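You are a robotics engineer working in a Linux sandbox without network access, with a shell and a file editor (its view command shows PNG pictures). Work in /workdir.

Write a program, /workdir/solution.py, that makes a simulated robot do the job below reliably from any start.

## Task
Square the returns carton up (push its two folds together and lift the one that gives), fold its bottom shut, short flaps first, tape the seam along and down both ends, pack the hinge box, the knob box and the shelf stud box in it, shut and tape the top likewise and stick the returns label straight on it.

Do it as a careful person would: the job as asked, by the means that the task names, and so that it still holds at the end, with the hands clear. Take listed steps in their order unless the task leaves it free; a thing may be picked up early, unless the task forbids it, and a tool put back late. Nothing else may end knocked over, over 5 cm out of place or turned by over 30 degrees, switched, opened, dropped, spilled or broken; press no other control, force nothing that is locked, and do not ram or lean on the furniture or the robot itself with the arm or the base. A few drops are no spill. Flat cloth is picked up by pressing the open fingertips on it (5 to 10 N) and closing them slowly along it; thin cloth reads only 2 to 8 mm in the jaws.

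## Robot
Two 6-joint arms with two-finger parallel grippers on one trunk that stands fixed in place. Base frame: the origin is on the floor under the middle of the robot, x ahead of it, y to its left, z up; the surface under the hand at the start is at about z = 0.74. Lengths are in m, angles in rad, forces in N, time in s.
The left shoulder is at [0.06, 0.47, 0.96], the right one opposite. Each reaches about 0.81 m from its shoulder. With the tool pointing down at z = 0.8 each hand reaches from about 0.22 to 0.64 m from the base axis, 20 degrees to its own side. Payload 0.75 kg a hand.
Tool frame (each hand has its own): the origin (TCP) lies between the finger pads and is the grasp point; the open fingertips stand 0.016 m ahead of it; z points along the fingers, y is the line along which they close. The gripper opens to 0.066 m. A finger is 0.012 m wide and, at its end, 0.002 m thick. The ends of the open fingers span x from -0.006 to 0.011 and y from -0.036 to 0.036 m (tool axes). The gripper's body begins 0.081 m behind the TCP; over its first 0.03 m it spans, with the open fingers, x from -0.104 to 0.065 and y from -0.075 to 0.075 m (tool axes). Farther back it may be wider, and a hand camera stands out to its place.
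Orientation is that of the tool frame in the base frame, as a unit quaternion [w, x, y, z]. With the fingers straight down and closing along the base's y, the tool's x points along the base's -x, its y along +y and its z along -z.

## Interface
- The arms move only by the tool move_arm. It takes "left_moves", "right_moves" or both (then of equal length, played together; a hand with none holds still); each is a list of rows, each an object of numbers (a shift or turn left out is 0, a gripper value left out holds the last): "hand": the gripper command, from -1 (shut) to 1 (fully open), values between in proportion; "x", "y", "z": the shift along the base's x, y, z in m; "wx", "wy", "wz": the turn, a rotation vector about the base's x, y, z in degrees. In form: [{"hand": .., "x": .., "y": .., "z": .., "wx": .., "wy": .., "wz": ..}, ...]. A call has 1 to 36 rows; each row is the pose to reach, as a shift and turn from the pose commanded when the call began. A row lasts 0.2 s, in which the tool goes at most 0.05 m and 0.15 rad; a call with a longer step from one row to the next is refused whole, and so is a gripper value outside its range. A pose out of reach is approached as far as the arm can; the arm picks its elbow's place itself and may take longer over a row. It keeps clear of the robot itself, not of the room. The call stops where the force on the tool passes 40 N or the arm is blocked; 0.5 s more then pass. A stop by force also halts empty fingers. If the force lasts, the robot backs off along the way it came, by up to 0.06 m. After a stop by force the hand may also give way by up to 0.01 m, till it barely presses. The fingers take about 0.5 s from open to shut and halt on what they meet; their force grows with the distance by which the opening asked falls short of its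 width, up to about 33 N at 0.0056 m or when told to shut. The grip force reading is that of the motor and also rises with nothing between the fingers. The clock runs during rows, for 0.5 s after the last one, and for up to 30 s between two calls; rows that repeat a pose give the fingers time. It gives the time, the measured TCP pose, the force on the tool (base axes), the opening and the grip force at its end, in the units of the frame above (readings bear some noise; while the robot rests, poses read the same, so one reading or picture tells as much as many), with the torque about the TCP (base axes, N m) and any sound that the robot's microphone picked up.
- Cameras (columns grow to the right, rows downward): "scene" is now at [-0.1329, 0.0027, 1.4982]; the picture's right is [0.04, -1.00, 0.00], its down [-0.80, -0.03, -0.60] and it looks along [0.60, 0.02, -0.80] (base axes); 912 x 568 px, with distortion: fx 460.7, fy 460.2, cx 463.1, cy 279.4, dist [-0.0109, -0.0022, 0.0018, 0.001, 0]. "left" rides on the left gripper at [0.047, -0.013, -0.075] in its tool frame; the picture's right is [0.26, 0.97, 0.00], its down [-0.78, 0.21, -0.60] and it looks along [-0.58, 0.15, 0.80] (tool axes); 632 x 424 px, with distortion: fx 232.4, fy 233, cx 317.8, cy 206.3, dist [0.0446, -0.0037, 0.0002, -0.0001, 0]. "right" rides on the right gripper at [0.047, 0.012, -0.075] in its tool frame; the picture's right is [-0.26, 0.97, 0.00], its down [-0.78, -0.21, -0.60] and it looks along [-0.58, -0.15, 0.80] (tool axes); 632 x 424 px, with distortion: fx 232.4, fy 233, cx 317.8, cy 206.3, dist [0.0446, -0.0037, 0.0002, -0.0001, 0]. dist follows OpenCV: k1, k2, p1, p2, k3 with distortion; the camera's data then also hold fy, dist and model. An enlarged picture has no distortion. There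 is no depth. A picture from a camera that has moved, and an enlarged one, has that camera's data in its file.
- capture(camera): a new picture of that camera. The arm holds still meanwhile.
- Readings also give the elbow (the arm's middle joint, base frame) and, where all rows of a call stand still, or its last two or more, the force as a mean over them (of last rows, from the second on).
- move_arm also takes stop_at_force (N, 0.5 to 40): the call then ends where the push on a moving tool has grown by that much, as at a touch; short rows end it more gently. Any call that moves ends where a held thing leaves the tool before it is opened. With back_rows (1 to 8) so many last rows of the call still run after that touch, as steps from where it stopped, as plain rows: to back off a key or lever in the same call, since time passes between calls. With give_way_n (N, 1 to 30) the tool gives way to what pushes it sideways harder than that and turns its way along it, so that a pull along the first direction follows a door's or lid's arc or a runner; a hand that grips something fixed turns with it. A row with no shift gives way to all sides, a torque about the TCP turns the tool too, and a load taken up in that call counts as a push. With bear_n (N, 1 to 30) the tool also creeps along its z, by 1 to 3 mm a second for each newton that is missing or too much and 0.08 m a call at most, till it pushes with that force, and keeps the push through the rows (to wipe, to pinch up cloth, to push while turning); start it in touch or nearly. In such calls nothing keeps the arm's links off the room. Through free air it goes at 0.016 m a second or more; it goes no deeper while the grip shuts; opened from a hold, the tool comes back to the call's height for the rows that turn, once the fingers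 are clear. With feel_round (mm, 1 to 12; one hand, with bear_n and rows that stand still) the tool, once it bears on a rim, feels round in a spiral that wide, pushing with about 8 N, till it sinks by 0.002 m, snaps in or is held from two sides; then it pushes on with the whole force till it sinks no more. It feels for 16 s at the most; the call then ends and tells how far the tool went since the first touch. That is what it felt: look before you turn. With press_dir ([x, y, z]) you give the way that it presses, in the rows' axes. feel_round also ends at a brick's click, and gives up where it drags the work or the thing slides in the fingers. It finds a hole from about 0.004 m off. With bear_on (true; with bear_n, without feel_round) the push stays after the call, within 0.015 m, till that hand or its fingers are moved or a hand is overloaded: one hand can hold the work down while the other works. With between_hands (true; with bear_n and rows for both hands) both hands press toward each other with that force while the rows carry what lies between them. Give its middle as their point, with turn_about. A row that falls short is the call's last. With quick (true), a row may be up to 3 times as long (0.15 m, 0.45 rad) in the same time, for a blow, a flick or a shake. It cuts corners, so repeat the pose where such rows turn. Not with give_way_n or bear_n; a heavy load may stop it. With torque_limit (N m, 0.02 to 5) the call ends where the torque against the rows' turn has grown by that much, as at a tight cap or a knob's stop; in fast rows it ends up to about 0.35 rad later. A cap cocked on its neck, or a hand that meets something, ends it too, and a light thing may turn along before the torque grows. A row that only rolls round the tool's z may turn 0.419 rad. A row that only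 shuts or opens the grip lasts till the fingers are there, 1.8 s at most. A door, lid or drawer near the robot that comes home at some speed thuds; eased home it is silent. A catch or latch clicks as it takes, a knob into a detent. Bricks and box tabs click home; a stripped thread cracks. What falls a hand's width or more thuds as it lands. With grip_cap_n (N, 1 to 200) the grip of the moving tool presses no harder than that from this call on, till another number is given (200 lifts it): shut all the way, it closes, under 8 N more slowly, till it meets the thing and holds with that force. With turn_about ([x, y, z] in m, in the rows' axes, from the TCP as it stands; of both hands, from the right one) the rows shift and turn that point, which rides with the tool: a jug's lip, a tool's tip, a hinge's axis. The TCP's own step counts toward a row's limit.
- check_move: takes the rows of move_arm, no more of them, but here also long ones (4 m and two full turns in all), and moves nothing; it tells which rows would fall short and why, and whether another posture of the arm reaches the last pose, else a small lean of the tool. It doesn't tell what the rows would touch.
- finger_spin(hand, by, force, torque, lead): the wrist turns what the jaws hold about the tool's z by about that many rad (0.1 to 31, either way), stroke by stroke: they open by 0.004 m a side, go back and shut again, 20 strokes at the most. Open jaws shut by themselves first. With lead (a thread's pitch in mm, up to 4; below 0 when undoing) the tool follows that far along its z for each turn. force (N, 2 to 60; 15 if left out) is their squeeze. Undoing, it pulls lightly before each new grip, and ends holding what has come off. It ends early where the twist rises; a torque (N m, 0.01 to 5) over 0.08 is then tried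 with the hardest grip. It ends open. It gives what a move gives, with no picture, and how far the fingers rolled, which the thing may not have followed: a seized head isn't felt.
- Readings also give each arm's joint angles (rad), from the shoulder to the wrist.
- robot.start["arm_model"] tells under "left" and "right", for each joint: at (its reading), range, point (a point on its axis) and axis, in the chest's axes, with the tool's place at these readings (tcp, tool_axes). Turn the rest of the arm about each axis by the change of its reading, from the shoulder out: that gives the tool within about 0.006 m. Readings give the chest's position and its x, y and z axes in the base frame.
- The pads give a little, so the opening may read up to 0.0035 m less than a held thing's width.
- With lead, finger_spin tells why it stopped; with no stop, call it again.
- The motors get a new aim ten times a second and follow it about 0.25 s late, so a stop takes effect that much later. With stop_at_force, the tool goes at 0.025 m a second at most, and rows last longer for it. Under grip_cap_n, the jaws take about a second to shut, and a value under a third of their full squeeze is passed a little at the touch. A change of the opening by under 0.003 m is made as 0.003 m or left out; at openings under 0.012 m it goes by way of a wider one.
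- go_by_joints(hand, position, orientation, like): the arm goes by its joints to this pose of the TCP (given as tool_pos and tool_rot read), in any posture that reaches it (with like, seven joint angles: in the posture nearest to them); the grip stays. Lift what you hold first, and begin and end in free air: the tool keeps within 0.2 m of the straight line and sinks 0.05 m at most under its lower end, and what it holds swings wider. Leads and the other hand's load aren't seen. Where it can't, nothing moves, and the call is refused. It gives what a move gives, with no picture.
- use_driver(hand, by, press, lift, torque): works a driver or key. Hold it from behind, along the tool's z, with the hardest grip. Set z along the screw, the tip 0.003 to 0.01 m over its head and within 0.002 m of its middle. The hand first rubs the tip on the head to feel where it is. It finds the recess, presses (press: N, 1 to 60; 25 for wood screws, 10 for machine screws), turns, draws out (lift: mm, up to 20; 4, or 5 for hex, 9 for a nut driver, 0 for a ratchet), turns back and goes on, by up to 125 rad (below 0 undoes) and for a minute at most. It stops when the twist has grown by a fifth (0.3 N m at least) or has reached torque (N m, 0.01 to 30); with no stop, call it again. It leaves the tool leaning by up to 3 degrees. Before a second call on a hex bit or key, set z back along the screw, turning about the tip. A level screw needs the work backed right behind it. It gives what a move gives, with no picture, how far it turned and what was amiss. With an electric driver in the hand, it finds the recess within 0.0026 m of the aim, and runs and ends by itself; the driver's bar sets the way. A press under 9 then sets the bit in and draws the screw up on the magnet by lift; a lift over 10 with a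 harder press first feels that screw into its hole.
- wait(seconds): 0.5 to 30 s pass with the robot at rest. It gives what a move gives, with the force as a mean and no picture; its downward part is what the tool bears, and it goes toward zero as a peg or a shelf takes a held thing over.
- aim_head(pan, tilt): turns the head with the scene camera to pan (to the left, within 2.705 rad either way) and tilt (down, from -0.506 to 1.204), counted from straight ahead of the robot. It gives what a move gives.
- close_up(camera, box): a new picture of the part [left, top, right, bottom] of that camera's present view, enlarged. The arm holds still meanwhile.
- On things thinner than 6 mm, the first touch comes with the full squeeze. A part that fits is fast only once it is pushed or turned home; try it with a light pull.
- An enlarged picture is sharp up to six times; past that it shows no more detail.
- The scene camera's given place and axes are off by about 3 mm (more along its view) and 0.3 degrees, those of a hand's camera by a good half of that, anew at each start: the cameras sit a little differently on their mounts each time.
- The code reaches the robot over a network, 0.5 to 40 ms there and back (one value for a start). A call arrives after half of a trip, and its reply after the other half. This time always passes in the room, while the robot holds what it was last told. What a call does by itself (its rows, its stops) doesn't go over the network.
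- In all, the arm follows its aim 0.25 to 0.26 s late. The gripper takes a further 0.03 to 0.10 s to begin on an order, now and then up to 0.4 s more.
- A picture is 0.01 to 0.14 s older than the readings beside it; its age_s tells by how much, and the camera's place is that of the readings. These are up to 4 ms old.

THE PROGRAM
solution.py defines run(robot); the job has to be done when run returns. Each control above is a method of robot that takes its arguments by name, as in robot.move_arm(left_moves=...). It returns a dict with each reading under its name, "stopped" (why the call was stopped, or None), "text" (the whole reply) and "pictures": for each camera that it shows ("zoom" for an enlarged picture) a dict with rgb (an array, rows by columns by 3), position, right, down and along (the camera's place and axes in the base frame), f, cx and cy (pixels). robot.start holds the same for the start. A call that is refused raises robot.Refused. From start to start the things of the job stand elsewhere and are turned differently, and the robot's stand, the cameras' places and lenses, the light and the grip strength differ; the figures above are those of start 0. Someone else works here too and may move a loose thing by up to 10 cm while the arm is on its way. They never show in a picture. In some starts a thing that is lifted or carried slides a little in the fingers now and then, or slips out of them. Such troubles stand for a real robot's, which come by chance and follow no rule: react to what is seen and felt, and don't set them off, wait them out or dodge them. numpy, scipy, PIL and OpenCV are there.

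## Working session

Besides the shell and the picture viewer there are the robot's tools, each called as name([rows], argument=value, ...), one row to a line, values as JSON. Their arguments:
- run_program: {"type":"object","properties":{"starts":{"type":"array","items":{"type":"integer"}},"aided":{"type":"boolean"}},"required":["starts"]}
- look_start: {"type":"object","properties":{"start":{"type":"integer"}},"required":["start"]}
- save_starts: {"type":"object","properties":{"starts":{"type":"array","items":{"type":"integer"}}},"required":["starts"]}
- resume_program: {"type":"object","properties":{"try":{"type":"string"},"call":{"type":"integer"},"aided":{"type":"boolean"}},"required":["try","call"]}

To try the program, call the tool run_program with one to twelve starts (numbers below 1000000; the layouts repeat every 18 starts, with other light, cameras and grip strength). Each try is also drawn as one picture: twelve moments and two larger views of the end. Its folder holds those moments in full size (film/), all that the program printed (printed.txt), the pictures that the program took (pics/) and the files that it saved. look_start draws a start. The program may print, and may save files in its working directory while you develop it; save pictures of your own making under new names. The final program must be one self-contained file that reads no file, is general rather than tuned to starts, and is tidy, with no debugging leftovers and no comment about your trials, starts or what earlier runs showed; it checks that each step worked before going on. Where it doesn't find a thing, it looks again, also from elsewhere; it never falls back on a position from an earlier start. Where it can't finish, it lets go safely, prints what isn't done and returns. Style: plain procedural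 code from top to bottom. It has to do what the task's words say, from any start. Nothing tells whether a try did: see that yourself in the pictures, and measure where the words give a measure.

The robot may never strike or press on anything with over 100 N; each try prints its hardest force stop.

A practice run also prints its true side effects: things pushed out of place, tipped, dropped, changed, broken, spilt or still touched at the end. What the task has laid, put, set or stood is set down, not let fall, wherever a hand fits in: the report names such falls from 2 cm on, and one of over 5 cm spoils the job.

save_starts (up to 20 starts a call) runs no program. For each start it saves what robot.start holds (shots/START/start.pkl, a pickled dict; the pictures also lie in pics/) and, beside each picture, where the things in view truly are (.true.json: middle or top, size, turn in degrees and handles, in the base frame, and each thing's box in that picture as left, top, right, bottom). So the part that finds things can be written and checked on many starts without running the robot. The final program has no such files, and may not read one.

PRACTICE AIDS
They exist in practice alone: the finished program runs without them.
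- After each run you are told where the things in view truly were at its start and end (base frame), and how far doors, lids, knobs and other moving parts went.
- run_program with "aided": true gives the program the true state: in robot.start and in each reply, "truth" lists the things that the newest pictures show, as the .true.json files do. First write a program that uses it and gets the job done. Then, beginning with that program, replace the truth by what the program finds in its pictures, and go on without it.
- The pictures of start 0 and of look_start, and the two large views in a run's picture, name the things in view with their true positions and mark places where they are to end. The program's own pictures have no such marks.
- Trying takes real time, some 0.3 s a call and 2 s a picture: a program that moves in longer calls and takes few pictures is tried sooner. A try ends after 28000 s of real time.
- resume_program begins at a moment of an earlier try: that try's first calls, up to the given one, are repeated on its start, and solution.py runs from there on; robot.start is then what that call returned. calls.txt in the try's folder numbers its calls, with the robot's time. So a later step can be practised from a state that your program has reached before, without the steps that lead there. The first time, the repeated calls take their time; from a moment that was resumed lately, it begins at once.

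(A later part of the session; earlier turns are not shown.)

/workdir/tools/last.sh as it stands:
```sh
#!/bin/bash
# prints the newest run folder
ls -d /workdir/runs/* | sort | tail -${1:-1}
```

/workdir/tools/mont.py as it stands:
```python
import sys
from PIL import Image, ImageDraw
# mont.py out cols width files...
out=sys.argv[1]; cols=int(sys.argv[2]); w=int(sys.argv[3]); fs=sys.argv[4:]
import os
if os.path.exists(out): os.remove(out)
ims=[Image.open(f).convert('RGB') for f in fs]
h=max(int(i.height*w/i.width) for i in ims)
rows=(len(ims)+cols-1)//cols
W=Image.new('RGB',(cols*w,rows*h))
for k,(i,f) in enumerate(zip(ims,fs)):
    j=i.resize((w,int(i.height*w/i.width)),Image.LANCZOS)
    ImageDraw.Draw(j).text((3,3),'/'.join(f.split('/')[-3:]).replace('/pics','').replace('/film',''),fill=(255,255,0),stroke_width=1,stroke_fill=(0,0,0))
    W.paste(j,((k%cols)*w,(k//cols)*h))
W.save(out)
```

```bash
cd /workdir && cat src/e_find.py src/f_boxes.py src/g_bottom.py
```

```text
# ---------------------------------------------------------- keeping track

def face(pan, tilt=0.9):
    if S.get('gaze') != (pan, tilt):
        call('aim_head', pan=pan, tilt=tilt)
        S['gaze'] = pan, tilt
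    return look()


def search(what, finder):
    """Looks for a thing from the head; if need be with the empty hands out of the way and from other angles."""
    found = finder(face(-0.1))
    if found:
        return found
    stand_clear([hand for hand in HANDS if not S['busy'][hand]])
    for gaze in ((-0.1, 0.95), (-0.5, 0.9), (0.3, 0.9), (-0.1, 0.7)):
        found = finder(face(*gaze))
        if found:
            face(-0.1)
            return found
    raise RuntimeError('I cannot find ' + what)


def see(what, finder, place):
    """Finds a thing in an enlarged view of where it was, else by a search."""
    if what in S:
        found = finder(look_close(place(S[what]), 0.3))
        if found and np.linalg.norm(place(found) - place(S[what])) < 0.06:
            S[what] = found
            return found
    found = search('the ' + what, finder)
    S[what] = finder(look_close(place(found), 0.3)) or found
    return S[what]


def box_block(name, centre, yaw):
    return block(centre, yaw, *BOXES[name][1:3], TABLE + BOXES[name][3])


def see_box(name):
    centre, yaw = see(name, lambda picture: find_box(picture, name), lambda found: found[0])
    S['blocks'][name] = [box_block(name, centre, yaw)]
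    return centre, yaw


def see_label():
    centre, yaw = see('label', find_label, lambda found: found[0])
    S['blocks']['feeder'] = [block(centre + heading(yaw) * 0.026, yaw, 0.12, 0.118, LABEL_HEIGHT),
                             block(centre, yaw, LABEL_LONG, LABEL_WIDE, LABEL_HEIGHT)]
    return centre, yaw


def see_gun():
    found = see('tape gun', find_gun, lambda found: lying_gun(*found)[0])
    middle, R = lying_gun(*found)
    S['blocks']['gun'] = [block(middle + R @ spot, found[2], length, width, TABLE + 0.058) for spot, length, width in (
        (ROLL, 0.1, 0.1), (vec(-0.09, -0.0175, 0), 0.13, 0.024), (vec(0.11, -0.035, 0), 0.09, 0.06))]
    return found


def see_carton(parts, z, rest=(), steps=(), stiffness=0.0):
    """Finds the carton by a model of it; gives the model's values after x, y and yaw."""
    O, yaw = S['carton']

    def finder(picture):
        values, match = find_carton(picture, parts, (O[0], O[1], yaw, *rest), (0.01, 0.01, 4, *steps), stiffness)
        return match > 0.82 and list(values)

    x, y, yaw, *rest = finder(look_close(at_height(O, z + 0.03), 0.46)) or search('the carton', finder)
    corners = parts(x, y, yaw, *rest).reshape(-1, 3)
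    size = np.ptp(corners @ turn(Z, yaw), axis=0)
    S['carton'] = vec(x, y, z), yaw
    S['blocks']['carton'] = [block((x, y), yaw, size[0], size[1], corners[:, 2].max() + 0.004)]
    return rest


def see_flat():
    see_carton(lambda x, y, yaw: lying_panels(x, y, yaw, 2), TABLE)
    return S['carton']


def see_tube(skew):
    """Finds the carton on its feet with all flaps open; gives the angle between its walls and its short flaps' bends."""
    skew, *flaps = see_carton(lambda *values: standing_panels(BOTTOM_UP, *values), BOTTOM_UP, (skew, 0, 0, 0, 0),
                              (8, 10, 10, 10, 10), vec(0, 0, 0, 0, 1, 1, 1, 1) * 0.001)
    return skew, flaps[2:]


def see_standing():
    """Finds the squared carton, whose upper flaps stand about as noted (long ones, short ones)."""
    z, (long, short) = S['carton'][0][2], S['flaps']
    if min(long, short) >= 90:
        see_carton(lambda x, y, yaw: standing_panels(z, x, y, yaw, 90, 90, 90, 90, 90), z)
    else:
        see_carton(lambda x, y, yaw, *flaps: standing_panels(z, x, y, yaw, 90, *flaps), z, (long, long, short, short),
                   (10, 10, 10, 10), vec(0, 0, 0, 1, 1, 1, 1) * 0.001)
    return S['carton']


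def survey():
    stand_clear()
    S['near edge'], S['left edge'], S['blocks']['leaflet'] = search('the table', find_table)
    see_label()
    S['gun home'] = see_gun()
    for name in BOXES:
        see_box(name)
    card = search('the carton', lambda picture: patches(morph(picture['card'], cv2.MORPH_OPEN, 3), 1))[0]
    S['carton'] = on_level(S['scene view'], middle_of(card), TABLE), -90
    see_flat()
    see_flat()
    plan_work()


# --------------------------------------------------------------- the boxes

def persist(action, *arguments, tries=3):
    """Runs an action that starts from what it sees; after trouble, lets go and runs it anew."""
    for left in range(tries - 1, -1, -1):
        try:
            return action(*arguments)
        except RuntimeError as trouble:
            if not left:
                raise
            print('Trying again, because', trouble)
            let_go()


def box_grasp(hand, name, centre, yaw, blocks, leans=(16,)):
    """The margin, heading and lean of the best grasp on a box."""
    options = [(heading(yaw + back), lean) for lean in leans for back in (0, 180)]
    grip = jaws(BOXES[name][2] + 0.02)
    room, best = easiest(hand, [[on_box(centre, way, lean, above, grip) for above in (0, 0.06)]
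                                for way, lean in options], blocks)
    return (room, *options[best])


def take_box(hand, name, way, lean):
    """Picks a box up, aiming by the hand's own camera."""
    centre, yaw = S[name]
    _, length, width, height = BOXES[name]
    grip_width = jaws(width + 0.02)
    travel(**{hand: on_box(centre, way, lean, 0.06, 1)})
    for above in (0.04, None):
        found = find_box(look(hand), name)
        require(found and np.linalg.norm(found[0] - centre) < 0.035, 'the %s is not under the hand' % name)
        centre, way = found[0], heading(bearing(way) + wrap(found[1] - bearing(way), 180))
        if above:
            move(**{hand: on_box(centre, way, lean, above, 1)})
            settle([hand])
    move(**{hand: [on_box(centre, way, lean, above, grip_width) for above in (0.035, 0)]}, speed=0.08)
    require(lag(hand)[2] > -0.016, 'a finger has landed on the ' + name)
    settle([hand])
    grip([hand], -1, 15)
    require(0.022 < opening(hand) < 0.06, 'the fingers have missed the ' + name)
    p, R, _ = measured(hand)
    S['load'][hand] = (cuboid(centre, turn(Z, bearing(way)), vec(length, width, height)) - p) @ R
    S['busy'][hand] = name
    del S['blocks'][name]
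    require(move(**{hand: raised(hand, aim(hand), 0.05)}, speed=0.12), 'the %s has slipped' % name)


def set_down(hand, pose):
    """Lowers the held box from just above the pose until it stands, and opens the fingers a little."""
    name = S['busy'][hand]
    move(**{hand: shifted(pose, Z * 0.022)}, speed=0.1)
    settle([hand])
    require(opening(hand) > 0.022 and press([hand], -Z, 0.005, 0.04), 'the %s has not come to stand' % name)
    grip([hand], jaws(opening(hand) + 0.012))
    S['busy'][hand], S['load'][hand] = None, ()


def out_of_the_way(name, centre, yaw):
    """Whether a box may stay: clear of the work, and in the left hand's reach for packing."""
    blocks = obstacles(name, 'carton') + [block(*S['packing place'], 0.24, 0.3, 0.92)]
    return (distance(S['work room'], [box_block(name, centre, yaw)]).min() > 0.015
            and box_grasp('left', name, centre, yaw, blocks)[0] > 0.006)


def parking_place(hand, name, lean):
    """Where to put a box, as (middle, heading): out of the way if this hand can do that, else within the left's reach."""
    spots = np.array([(x, y, 0) for x in np.arange(S['near edge'] + 0.06, 0.6, 0.02)
                      for y in np.arange(-0.16, S['left edge'] - 0.06, 0.02)])
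    blocks, best = obstacles(name), (0, None)
    room = S['work room'][S['work room'][:, 2] < TABLE + 0.06]
    beside = np.min(np.linalg.norm(spots[:, None, :2] - room[:, :2], axis=2), axis=1) - 0.06
    for yaw in range(-150, 181, 30):
        way = heading(yaw)
        later = [ease('left', [on_box(0 * Z, s * way, 16, above, 1) for above in (0, 0.06)], blocks, spots) for s in (1, -1)]
        margins = np.min([ease(hand, [on_box(0 * Z, way, lean, above, 1) for above in (0, 0.06)], blocks, spots),
                          np.max(later, axis=0), clearance(np.array(footprint(yaw, 0.06, 0.05)), blocks, spots)], axis=0)
        scores = (np.where(margins > 0.004, 1 + np.minimum(margins, 0.025) + np.minimum(beside, 0.03), 0)
                  - 0.02 * np.linalg.norm(spots - S[name][0] * FLAT, axis=1))
        best = max(best, (scores.max(), (spots[scores.argmax()], way)), key=lambda found: found[0])
    return best[1]


def drag_box(name):
    """Slides a box that no hand can grasp to where one can, with a fingertip on its top."""
    centre, yaw = S[name]
    top, blocks = at_height(centre, TABLE + BOXES[name][3]), obstacles(name)
    body = footprint(yaw, BOXES[name][1] / 2, BOXES[name][2] / 2) + centre * FLAT
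    for by in (heading(a) * far for far in (0.03, 0.05, 0.08, 0.11) for a in range(180, 540, 30)):
        if (clearance(body, blocks, np.outer((0.4, 0.7, 1), by)).min() > 0.003 and centre[0] + by[0] > S['near edge'] + 0.03
                and max(box_grasp(hand, name, centre + by, yaw, blocks, (16, 35, 50))[0] for hand in HANDS) > 0.012):
            for hand, lean in ((hand, lean) for lean in (20, 40, 60) for hand in HANDS):
                way = [dragging(hand, top + shift, lean) for shift in (Z * 0.03, 0 * Z, by)]
                if ease(hand, way, blocks)[0] > 0.003:
                    travel(**{hand: way[0]})
                    require(press([hand], -Z, 0.009), 'the fingertip has missed the ' + name)
                    nudge([hand], by, speed=0.04)
                    nudge([hand], Z * 0.04)
                    return hand
    raise RuntimeError('no hand can get at the ' + name)


def shift_box(name):
    """Moves a box one step toward a place where it may stay."""
    centre, yaw = see_box(name)
    for hand in HANDS:
        room, way, lean = box_grasp(hand, name, centre, yaw, obstacles(name), (16, 35, 50))
        place = room > 0.004 and parking_place(hand, name, lean)
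        if place:
            take_box(hand, name, way, lean)
            travel(**{hand: on_box(*place, lean, 0.05, None)}, exact=False)
            set_down(hand, on_box(*place, lean, 0, None))
            S[name] = at_height(place[0], centre[2]), bearing(place[1])
            S['blocks'][name] = [box_block(name, *S[name])]
            move(**{hand: raised(hand, aim(hand), 0.06)})
            break
    else:
        hand = drag_box(name)
    stand_clear([hand])
    see_box(name)


def clear_boxes():
    """Moves the boxes that are in the way or hard to reach, those first that are easiest to take."""
    for _ in range(8):
        names = [name for name in BOXES if not out_of_the_way(name, *S[name])]
        if not names:
            return
        persist(shift_box, max(names, key=lambda name: box_grasp('left', name, *S[name], obstacles(name), (16, 35, 50))[0]))


# ------------------------------------------------- squaring and the bottom

def drag_flat(goal, goal_yaw):
    """Slides the flat carton with a fingertip of each hand, or of the right alone if the left cannot reach."""
    F, yaw = S['carton']
    blocks, ways = obstacles('carton'), {}
    for hand in HANDS:
        options = [[dragging(hand, F + (goal - F) * k * FLAT - heading(yaw + (goal_yaw - yaw) * k) * along * SIDE[hand]
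                             + Z * 0.008, lean) for k in np.linspace(0, 1, 4)]
                   for lean in (20, 35, 50, 62) for along in (0.11, 0.15, 0.06)]
        room, best = easiest(hand, options, blocks)
        if room > 0.003:
            ways[hand] = options[best]
    if len(ways) < 2:
        hand = 'left' if 'left' in ways else 'right'
        options = [[dragging(hand, F + (goal - F) * k * FLAT + Z * 0.008, lean) for k in (0, 0.8)] for lean in (20, 35, 50, 62)]
        ways = {hand: options[easiest(hand, options, blocks)[1]]}
    travel(**{hand: shifted(way[0], Z * 0.025) for hand, way in ways.items()})
    require(press(list(ways), -Z, 0.011), 'the fingertips have not met the flat carton')
    move(**{hand: [shifted(pose, aim(hand)[0] - way[0][0]) for pose in way[1:]] for hand, way in ways.items()}, speed=0.06)
    nudge(list(ways), Z * 0.05)
    S['carton'] = at_height(goal, TABLE), goal_yaw if len(ways) == 2 else yaw


def place_flat():
    F, yaw = see_flat()
    goal, goal_yaw, best = choose(to_square, (-90, -80, -100), F, obstacles('carton'))
    for _ in range(5):
        if suits(to_square, F, yaw, best) and abs(yaw + 90) < 18:
            return
        drag_flat(goal, goal_yaw)
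        F, yaw = see_flat()


def fold_span():
    """How far the fingertips of the two hands are apart."""
    tips = [p + R @ TIP for p, R, _ in map(measured, HANDS)]
    return np.linalg.norm(tips[0] - tips[1])


def close_in(u):
    """From a touch on the table, the fingertips skim it until the folds hold them back; pressed down they would stick."""
    floor = {hand: measured(hand)[0][2] for hand in HANDS}
    nudge(HANDS, Z * 0.005)
    for _ in range(24):
        steps = {}
        for hand in HANDS:
            inward, height = u * SIDE[hand], measured(hand)[0][2] - floor[hand]
            push = lag(hand) @ inward
            if push < 0.013 or height < 0.0005:
                steps[hand] = aim(hand, inward * 0.004 * (push < 0.013) + Z * (0.0018 - height))
        if not steps:
            return
        move(**steps, speed=0.03)


def push_folds():
    """Pushes the two folds together and lifts the right one, until the carton opens into a tube."""
    place_flat()
    F, yaw = S['carton']
    u = heading(yaw)
    travel(*[shifted(pose, Z * 0.028) for pose in at_folds(F, yaw, 0.016)])
    require(press(HANDS, -Z, 0.005), 'the fingertips have not met the table')
    close_in(u)
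    move(right=aim('right', Z * 0.085 - u * 0.016), speed=0.06)
    span = fold_span()
    for _ in range(20):
        forces = [vec(*S['reading'][hand + '_contact_force']) for hand in HANDS]
        relief = (forces[0] - u * (forces[0] @ u) - Z * 7) * 0.0003
        if fold_span() < span - 0.01 or not move(aim('left', u * 0.002 + relief), aim('right', Z * 0.001 - u * 0.004),
                                                 speed=0.012):
            break
    move(aim('left', (0.008 - lag('left') @ u) * u), aim('right', (-0.012 - lag('right') @ u) * u), speed=0.05)
    (left, R, _), (right, _, _) = measured('left'), measured('right')
    F = at_height(left + R @ TIP + u * 0.185, TABLE)
    F += heading(yaw + 90) * ((right - left) @ heading(yaw + 90))
    S['trim']['left'] = S['command']['left'][0] - at_folds(F, yaw, 0)[0][0], S['trim']['left'][1]
    S['trim']['right'] = -u * 0.008, S['trim']['right'][1]
    require(move_both([at_folds(F, yaw, 0, skew) for skew in (42, 55, 70, 80, 88)], speed=0.05), 'the folds do not give')
    call('wait', seconds=20)
    move(aim('left', Z * 0.05 - u * 0.04), [at_folds(F, yaw, 0.005, skew)[1] for skew in (70, 55)]
         + [at_folds(F, yaw, 0.04, 45)[1]], speed=0.08)
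    S['carton'] = F, yaw
    require(see_lying(48) > 28, 'the carton has stayed flat')


def see_lying(skew):
    return see_carton(lambda x, y, yaw, skew: lying_panels(*(vec(x, y, 0) + heading(yaw) * 0.075 * (cos(skew) - 1))[:2], yaw, skew),
                      TABLE, (skew,), (10,))[0]


def stand_up():
    """Lifts the lying tube by its upper bottom flap and stands it on its top flaps."""
    stand_clear(['left'])
    skew = see_lying(48)
    F, yaw = S['carton']
    O = choose(to_stand, [-90], F, obstacles('carton'))[0] + BOTTOM
    hinge = upper_hinge(F, yaw, skew)
    pinch = on_flap(hinge, yaw, 45, 0.8)
    over_edge = hinge - heading(yaw + 90) * 0.058 + Z * 0.004, pinch[1], 0.8
    travel(right=shifted(over_edge, -0.045 * pinch[1][:, 2] - heading(yaw + 90) * 0.01))
    move(right=over_edge, speed=0.08)
    move(right=[on_flap(hinge, yaw, 20, -1)[:1] + (pinch[1], -1)] + [gripping(pinch, -1)] * 4, speed=0.04, grip_cap_n=20)
    way = standing_up(O, skew)
    half = (pinch[0] + way[0][0]) / 2 + Z * 0.01, part_turn(pinch[1], way[0][1], 0.5), -1
    require(move(right=[half] + way, speed=0.08), 'the tube has caught on something')
    grip(['right'], 0.3)
    move(right=raised('right', aim('right'), 0.05))
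    S['carton'], S['skew'] = (O, -90), skew
    stand_clear(['right'])


def make_square():
    """Pinches both short flaps and bends the walls past square, by more than they spring back.

    The tube is left a shade over square: from there it cannot sag back under the push on its flaps.
    """
    spring, rest = 60, 93
    skew, bends = see_tube(S['skew'])
    goal, _, best = choose(to_fold_short, [-90], S['carton'][0], obstacles('carton'))
    for _ in range(6):
        O, yaw = S['carton']
        if abs(skew - rest - 0.5) < 3 and suits(to_fold_short, O, yaw, best):
            return
        pair = short_flap_pinch(O, yaw, skew, 12, 0.5, bends)
        travel(*[shifted(pose, Z * 0.048) for pose in pair])
        move_both([pair], speed=0.08)
        landed = min(lag(hand)[2] for hand in HANDS) < -0.02
        if not landed:
            grip(HANDS, -1)
        held = not landed and min(opening(hand) for hand in HANDS) > 0.001
        if held:
            bend = lambda *angles: move_both([short_flap_pinch(goal + BOTTOM + Z * 0.005, -90, angle, 3, -1)
                                              for angle in angles], speed=0.1)
            if skew < rest - 2.5:
                require(bend((skew + 90) / 2, 90, 90 + spring / 2, 90 + spring), 'the walls do not give')
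                call('wait', seconds=15)
                bend(90 + spring / 2)
                spring = min(spring + 6, 70)
            bend(rest)
            nudge(HANDS, -Z * 0.007)
            S['carton'], skew = (goal + BOTTOM, -90), rest
        grip(HANDS, 0.3)
        move(*[raised(hand, aim(hand), 0.05) for hand in HANDS])
        stand_clear()
        skew, bends = see_tube(skew)
    require(abs(skew - 90) < 7, 'the carton does not stay square')


def lay_short_flaps():
    """Lays the short bottom flaps down with open fingers, which keep the loose tube square meanwhile."""
    O, yaw = S['carton']
    folds = first_folds(O, yaw)
    travel(*[shifted(pose, Z * 0.04) for pose in folds[0]])
    require(move_both(folds, speed=0.07), 'the short flaps do not give')
    call('wait', seconds=5)
    move_both([folding(O, heading(yaw), 0.11, *stage) for stage in ((100, 0.04, 38), (70, 0.045, 38), (35, 0.06, 38),
                                                                    (-10, 0.08, 38))], speed=0.1)
    S['flaps'] = 0, 70


def sink_short_flaps():
    """Bends the short bottom flaps far in and holds them, so that they spring back no higher than level."""
    folds = deep_folds(*see_standing())
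    travel(*[shifted(pose, Z * 0.03) for pose in folds[0]])
    require(move_both(folds, speed=0.06), 'the short flaps do not give')
    call('wait', seconds=20)
    move_both([folds[3], folds[1], [shifted(pose, Z * 0.04) for pose in folds[0]]], speed=0.1)
    S['flaps'] = 0, 90


# ------------------------------------------------------ turning and shutting

def stroke(by, over, goal):
    """Squeezes the carton between two fingertips, slides it to over, turns it there and slides it to goal."""
    O, yaw = S['carton']
    shut = min(S['flaps']) >= 90
    normal = max((yaw + 90 * k for k in range(-8, 9) if 35 < yaw + 90 * k < 145),
                 key=lambda a: abs(np.clip(a + by, min(a, 42), max(a, 138)) - a) - 0.01 * abs(a - 90))
    part = np.clip(normal + by, min(normal, 42), max(normal, 138)) - normal
    goal = goal if abs(part - by) < 1 else over
    squeeze = -0.009 if shut else -0.006
    stages = ([(O, 0, squeeze)] + [(over, part * k, squeeze) for k in np.linspace(0, 1, 2 + int(abs(part) / 12))]
              + [(goal, part, squeeze), (goal, part, 0.025)])
    travel(*turning(O, yaw, normal, 0.022, shut))
    require(move_both([turning(at_height(place, O[2]), yaw + a, normal + a, gap, shut) for place, a, gap in stages],
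                      speed=0.08), 'the carton does not slide')
    S['carton'] = at_height(goal, O[2]), yaw + part


def arrange(needs, yaws, extra=0):
    """Slides and turns the standing carton until it suits a step; extra turns it end for end on the way."""
    O, yaw = see_standing()
    blocks = obstacles('carton')
    over = choose(to_turn(O[2], min(S['flaps']) >= 90), [0], O, blocks)[0]
    goal, goal_yaw, best = choose(needs, yaws, O, blocks)
    goal_yaw += extra + 180 * np.floor((yaw - goal_yaw + 100) / 180)
    for _ in range(8):
        if abs(goal_yaw - yaw) < (25 if len(yaws) > 1 else 6) and suits(needs, O, wrap(yaw, 180), best):
            break
        stroke(goal_yaw - yaw, over if abs(goal_yaw - yaw) > 30 else (O + goal) / 2, goal)
        halfway = (yaw + S['carton'][1]) / 2
        O, yaw = see_standing()
        yaw = halfway + wrap(yaw - halfway, 180)
        S['carton'] = O, yaw
    require(abs(goal_yaw - yaw) < 30, 'the carton does not turn')
    S['carton'] = O, wrap(yaw, 180)
    return S['carton']


def spread_flaps():
    """Bends the long flaps outward, so that the hands can reach into the carton from its sides."""
    O, yaw = S['carton']
    spreads = spreading(O, yaw)
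    travel(*spreads[0])
    require(move_both(spreads[1:], speed=0.08), 'the long flaps do not spread')
    call('wait', seconds=2)
    move_both([beside(O, yaw, 0.13, 0.07, 35), beside(O, yaw, 0.15, 0.14, 40)], speed=0.12)
    S['flaps'] = -62, S['flaps'][1]


def fold_short():
    """Bends the short flaps far in and holds them, so that they spring back no higher than level."""
    O, yaw = see_standing()
    folds = short_folds(O, yaw)
    travel(*[shifted(pose, Z * 0.045) for pose in folds[0]])
    require(move_both(folds, speed=0.07), 'the short flaps do not give')
    call('wait', seconds=20)
    move_both([folds[-3], folds[-5], [shifted(pose, Z * 0.05) for pose in folds[-6]]], speed=0.1)
    S['flaps'] = S['flaps'][0], 90


def over_lid(hand):
    """How high the lower edge of the fingertips is over the shut carton."""
    p, R, _ = measured(hand)
    return (p + R @ TIP_EDGE - lid(S['carton'][0]))[2]


def hold_seam():
    """With both long flaps under the hands, the left takes them over and the right leaves."""
    O, yaw = S['carton']
    S['trim']['left'] = S['trim']['left'][0] * Z * 0.5, S['trim']['left'][1]
    move(left=[on_lid(O, yaw, -0.06, 0.022, 0.006, 'left', 0), holding_seam(O, yaw, 0.016)],
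         right=aim('right', heading(yaw) * 0.05), speed=0.05)
    move(left=holding_seam(O, yaw, -0.018), speed=0.05)
    move(right=aim('right', Z * 0.06 - heading(yaw + 90) * 0.05))
    S['flaps'], S['busy']['left'] = (90, 90), 'seam'


def fold_long():
    O, yaw = see_standing()
    folds = long_folds(O, yaw)
    travel(*folds[0])
    require(bear_through(folds[1:], 0.055), 'the long flaps jam')
    require(max(map(over_lid, HANDS)) < 0.012, 'the long flaps have not come down')
    hold_seam()
    see_standing()
```

```bash
cd /workdir && cat dev/harness.py dev/w2.py; cat o.sh p.sh
```

```text
# ---- development harness ----
import pickle as _pk, base64 as _b64, zlib as _zl, time as _tm, traceback as _tb
np.set_printoptions(precision=3, suppress=True, linewidth=200)
T = {}; _LOG = {}; _PICS = []; V = {'n': _BASE, 'verbose': 0, 'keep': 0}
class _Spy:
    def __init__(s, robot): s._r = robot; s.start = robot.start; s.Refused = robot.Refused
    def __getattr__(s, name):
        f = getattr(s._r, name)
        def g(**kw):
            r = f(**kw); V['n'] += 1; V['last'] = r
            if 'truth' in r: T.clear(); T.update({t['name']: t for t in r['truth']}); V.setdefault('all', {}).update(T)
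            if name in ('capture', 'close_up') and V['keep']:
                _PICS.append((V['n'], list(r['pictures'].values())[0], dict(T), {k: v for k, v in S.items() if k in ('carton', 'flaps', 'wood', 'gun in hand', 'command', 'trim', 'near edge', 'left edge')}, {k: v for k, v in S['reading'].items() if k not in ('pictures', 'truth')}))
            if r.get('sound') and 'none' not in str(r['sound']).lower(): print('   SOUND #%d' % V['n'], r['sound'])
            if name == 'move_arm':
                if r['stopped']: print('   STOP #%d' % V['n'], r['stopped'])
                for line in r['text'].split('\n'):
                    if 'short by' in line: print('   SHORT #%d' % V['n'], line[:260])
                if V['verbose']: S['reading'] = r; V['show'] = 1
            return r
        return g
def hands(tag=''):
    r = S['reading']; s = '   %s #%d' % (tag, V['n'])
    for h in HANDS: s += ' %s%s lag%s F%s o%.0f' % (h[0], measured(h)[0], np.round(lag(h) * 1000).astype(int), np.round(r[h + '_contact_force']).astype(int), opening(h) * 1000)
    print(s)
def true_carton():
    c = T.get('returns carton'); w = [(k, T['returns carton %s wall' % k]) for k in ('left', 'right', 'back') if 'returns carton %s wall' % k in T]
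    if not c or not w: return None
    th = 180 - w[0][1]['now'] if w[0][0] == 'back' else w[0][1]['now']
    u = heading(c['yaw']); t = unit(-vec(*w[0][1]['axis'])); u = unit(u - t * (u @ t)); n = np.cross(u, t)
    return vec(*c['centre']) + 0.00175 * n + 0.075 * (cos(th) * u + sin(th) * n), bearing(u), t, th
def cs():
    c = true_carton()
    s = 'O%s y%.1f t%s th%.1f ' % (c[0], c[1], np.round(c[2], 1), c[3]) if c else ' '.join('w%.1f' % f['now'] for k, f in T.items() if 'left wall' in k) + ' '
    for k, f in sorted(T.items()):
        if 'flap' in k and abs(f['now']) > 3: s += '%s=%.0f ' % (''.join(w[0] for w in k.split()[2:4]), f['now'])
    return s
def mark(tag=''):
    d = {k: v for k, v in S.items() if k != 'robot' and not k.endswith(' view')}
    d['reading'] = {k: v for k, v in S['reading'].items() if k not in ('pictures', 'truth')}
    if 'scene view' in S: d['scene view'] = {k: (v.shape if k == 'rgb' else v) for k, v in S['scene view'].items() if k == 'rgb' or np.size(v) < 10}
    _LOG[V['n']] = _pk.dumps(d); print('MARK %d %s t=%.0f real=%.0f %s' % (V['n'], tag, S['reading']['t'], _tm.time() - V['t0'], cs()))
def _after(name, report):
    if name not in globals(): return
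    f = globals()[name]
    def g(*a, **k):
        r = f(*a, **k)
        try: report(r, *a, **k)
        except Exception as e: print('   (monitor %s: %r)' % (name, e))
        return r
    g.__name__ = name; globals()[name] = g
def _err(name, c, yaw, off=0):
    t = T.get(name)
    return '%s %.0f' % (c[:2], yaw) + (' err %s %.1f' % (np.round((c[:2] - t['centre'][:2]) * 1000), wrap(yaw - t['yaw'] - off, 180)) if t else ' no truth')
def _carton_report(r, *a, **k):
    c = true_carton(); O, yaw = S['carton']
    print('   carton #%d %s %.1f %s m%.2f' % (V['n'], O[:2], yaw, np.round(r), V.get('match', 0)), 'err %s %.1f' % (np.round((O - c[0])[:2] * 1000), wrap(yaw - c[1], 180)) if c else '', cs().split(']')[-1])
def _move_report(r, *a, **k):
    if V.pop('show', 0): hands(cs().split(']')[-1] if V['verbose'] > 1 else '')
    for h in HANDS:
        q = S['reading'][h + '_joint angles']
        if (q[5] < -0.05) != V.get('back' + h, False): V['back' + h] = q[5] < -0.05; print('   wrist', h, 'bent back' if q[5] < -0.05 else 'usual', '#%d' % V['n'])
_after('move', _move_report)
_after('find_carton', lambda r, *a, **k: V.update(match=r[1]))
_after('see_carton', _carton_report)
_after('see_box', lambda r, name: print('   %s #%d' % (name, V['n']), _err(name, *r)))
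_after('see_label', lambda r: print('   label', _err('returns label', *r, 90)))
_after('see_gun', lambda r: print('   gun', _err('blue tape gun', vec(*r[:2]), r[2]), r[3]))
_after('choose', lambda r, needs, *a: V.get('quiet') or print('   choose', needs.__qualname__.split('.')[0], r[0][:2], r[1], '%.0f' % (r[2] * 1000)))
_after('take_box', lambda r, hand, name, way, lean: (hands('took %s %.0f %d' % (name, bearing(way), lean)), name in T and print('      box-tip', np.round(measured(hand)[1].T @ (T[name]['centre'] - measured(hand)[0] - measured(hand)[1] @ TIP) * 1000), T[name]['tilt'])))
_after('find_tape', lambda r, *a: print('   tape #%d' % V['n'], ''.join('.' if any(abs(g - a) < 0.001 for g in r[0]) else '#' for a in np.linspace(-0.099, 0.099, 10)), 'near wall', r[1]))
def _gun_report(r, *a, **k):
    o, ih = gun_in_hand(); d = np.degrees(turn_between(np.diag([-1.0, 1, -1]), ih)); print('   sight #%d roller' % V['n'], np.round((roller_in_hand() - vec(-0.1855, -0.033, -0.007)) * 1000), 'turn', np.round(d))
_after('sight_gun', _gun_report)
def roller(tag=''):
    O, yaw = S['carton']; B = turn(Z, yaw); print('   %s #%d roller %s lag %s F%s o%.0f' % (tag, V['n'], np.round((roller_point() - lid(O)) @ B * 1000), np.round(lag('right') @ B * 1000), np.round(S['reading']['right_contact_force'] @ B), opening('right') * 1000))
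def true_gun():
    from scipy.optimize import least_squares
    g = T['blue tape gun']; c = vec(*g['centre']); d = c - g['handles'][0]; R0 = measured('right')[1] @ gun_in_hand()[1]
    def f(v):
        R = Rotation.from_rotvec(v).as_matrix() @ R0
        return np.r_[(R @ vec(0.093, 0.0175, 0) - d) / 0.0007, (np.degrees(np.arccos(R[2, 2])) - g['tilt']) / 0.4, wrap(bearing(R[:, 0]) - g['yaw']) / 0.4 * np.hypot(R[0, 0], R[1, 0]), v * 8]
    R = Rotation.from_rotvec(least_squares(f, vec(.01, .01, .01)).x).as_matrix() @ R0
    return c + R @ ROLLER, R
def truly(tag=''):
    c = true_carton(); s = ''
    if c and 'blue tape gun' in T:
        B = turn(Z, wrap(c[1], 180)); P, R = true_gun(); s = 'TRUE %s t%.0f sw%.0f' % (np.round((P - lid(c[0])) @ B * 1000), np.degrees(np.arctan2(-R[2, 0], (R[:, 0] @ B)[0])), np.degrees(np.arcsin((R[:, 0] @ B)[1]))) + ' C%s %.0f' % (np.round((c[0] - S['carton'][0]) @ B * 1000)[:2], wrap(c[1] - S['carton'][1], 180))
    O, yaw = S['carton']; B = turn(Z, yaw)
    print('   %s #%d %s lag%s F%s M%.2f o%.1f %s' % (tag, V['n'], np.round((roller_point() - lid(O)) @ B * 1000).astype(int), np.round(lag('right') @ B * 1000).astype(int), np.round(S['reading']['right_contact_force'] @ B).astype(int), S['reading']['right_ft_torque'] @ B[:, 1], opening('right') * 1000, s))
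_after('carry_gun', lambda r, *a, **k: V.get('roll') and truly())
_after('roll_tape', lambda r, *a, **k: roller('rolled'))
_plan = plan_work
def plan_work(): V['quiet'] = 1; _plan(); V['quiet'] = 0
for _n in _TRACE.split(): _after(_n, lambda r, *a, _n=_n, **k: mark(_n))
def blank(): call('close_up', camera='scene', box=[0, 0, 64, 40])
def peek(size=0.4, point=None): look_close(S['carton'][0] + Z * 0.03 if point is None else point, size)
_run = run
def run(robot):
    spy = _Spy(robot); V['t0'] = _tm.time()
    try:
        if not _STATE and not _PLAN: return _run(spy)
        if _STATE:
            S.update(_pk.loads(_zl.decompress(_b64.b64decode(_STATE)))); S['robot'] = spy
            S['scene view']['rgb'] = np.zeros(S['scene view']['rgb'], np.uint8)
        else: start_up(spy)
        exec(_PLAN, globals())
    except Exception: print(''.join(_tb.format_exc().splitlines(True)[-9:])); hands('at error'); mark('error')
    finally:
        _pk.dump(_LOG, open('states.pkl', 'wb'))
        if _PICS: _pk.dump(_PICS, open('pics.pkl', 'wb'))
        blank()
V["keep"]=1
def hold(): travel(left=holding_seam(*S['carton'], 0.025)); press(['left'], -Z, 0.018); S['busy']['left']='seam'
def learn():
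    P,R=true_gun(); p,Rt,_=measured('right'); S['gun in hand']=Rt.T@(P-R@ROLLER-p),Rt.T@R
def wall(cap,tilt,deep,z0,z1):
    print('wall',cap,tilt,deep,z0,z1)
    O,yaw=S['carton']; u=heading(yaw); n=heading(yaw+90); grip(['right'],-1,cap)
    carry_gun(taping(O,yaw,0.145,0.05,tilt),speed=0.1); peek(0.4,roller_point()+Z*0.1); learn()
    carry_gun([taping(O,yaw,0.145,0.04,tilt),taping(O,yaw,0.145,z0+0.01,tilt)],speed=0.1); settle(['right'])
    for k in range(int(round((0.02+deep)/0.012))):
        miss=lid(O)+Z*z0-roller_point()
        carry_gun(aim('right',-u*0.012+n*0.6*(miss@n)+Z*0.5*miss[2]),speed=0.05)
    truly('in')
    for k in range(12):
        miss=lid(O)+Z*z1-roller_point()
        if miss[2]*np.sign(z1-z0)<0.004: break
        carry_gun(aim('right',n*0.6*(miss@n)+Z*np.clip(miss[2],-0.014,0.014)-u*0.003),speed=0.05)
    truly('end')
    carry_gun([taping(O,yaw,0.15,z1,tilt),taping(O,yaw,0.15,0.07,95),shifted(taping(O,yaw,0.08,0.08,95),-n*0.1)],speed=0.1)
    move(left=aim("left", Z * 0.07)); S["busy"]["left"]=None
    way=heading(yaw-75); travel(left=(lid(O)+u*0.19+n*0.12+Z*0.04,leaning(way,55),1),exact=False)
    p=look('left'); pts=np.array([[lid(O)+u*0.1135+n*b-Z*d for b in np.linspace(-0.04,0.04,20)] for d in np.linspace(0.004,0.06,10)])
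    see_standing()
#!/bin/bash
# o.sh [n] : printed.txt of the newest run(s)
cd /workdir; r=$(ls runs | tail -1 | cut -d_ -f1); for d in runs/${1:-$r}_*; do echo "== $d"; grep -vE "${SKIP:-^$}" $d/printed.txt | cut -c1-${W:-190} | tail -${N:-70}; done
#!/bin/bash
# p.sh cols width [first last] [rundir] : montage of the program's pictures of the newest run
cd /workdir; d=${5:-$(tools/last.sh)}
f=$(ls $d/pics/*.png | grep -v '/000_' | grep -E "${PAT:-.}" | sed -n "${3:-1},${4:-99}p")
python3 tools/mont.py m.png $1 $2 $f
```

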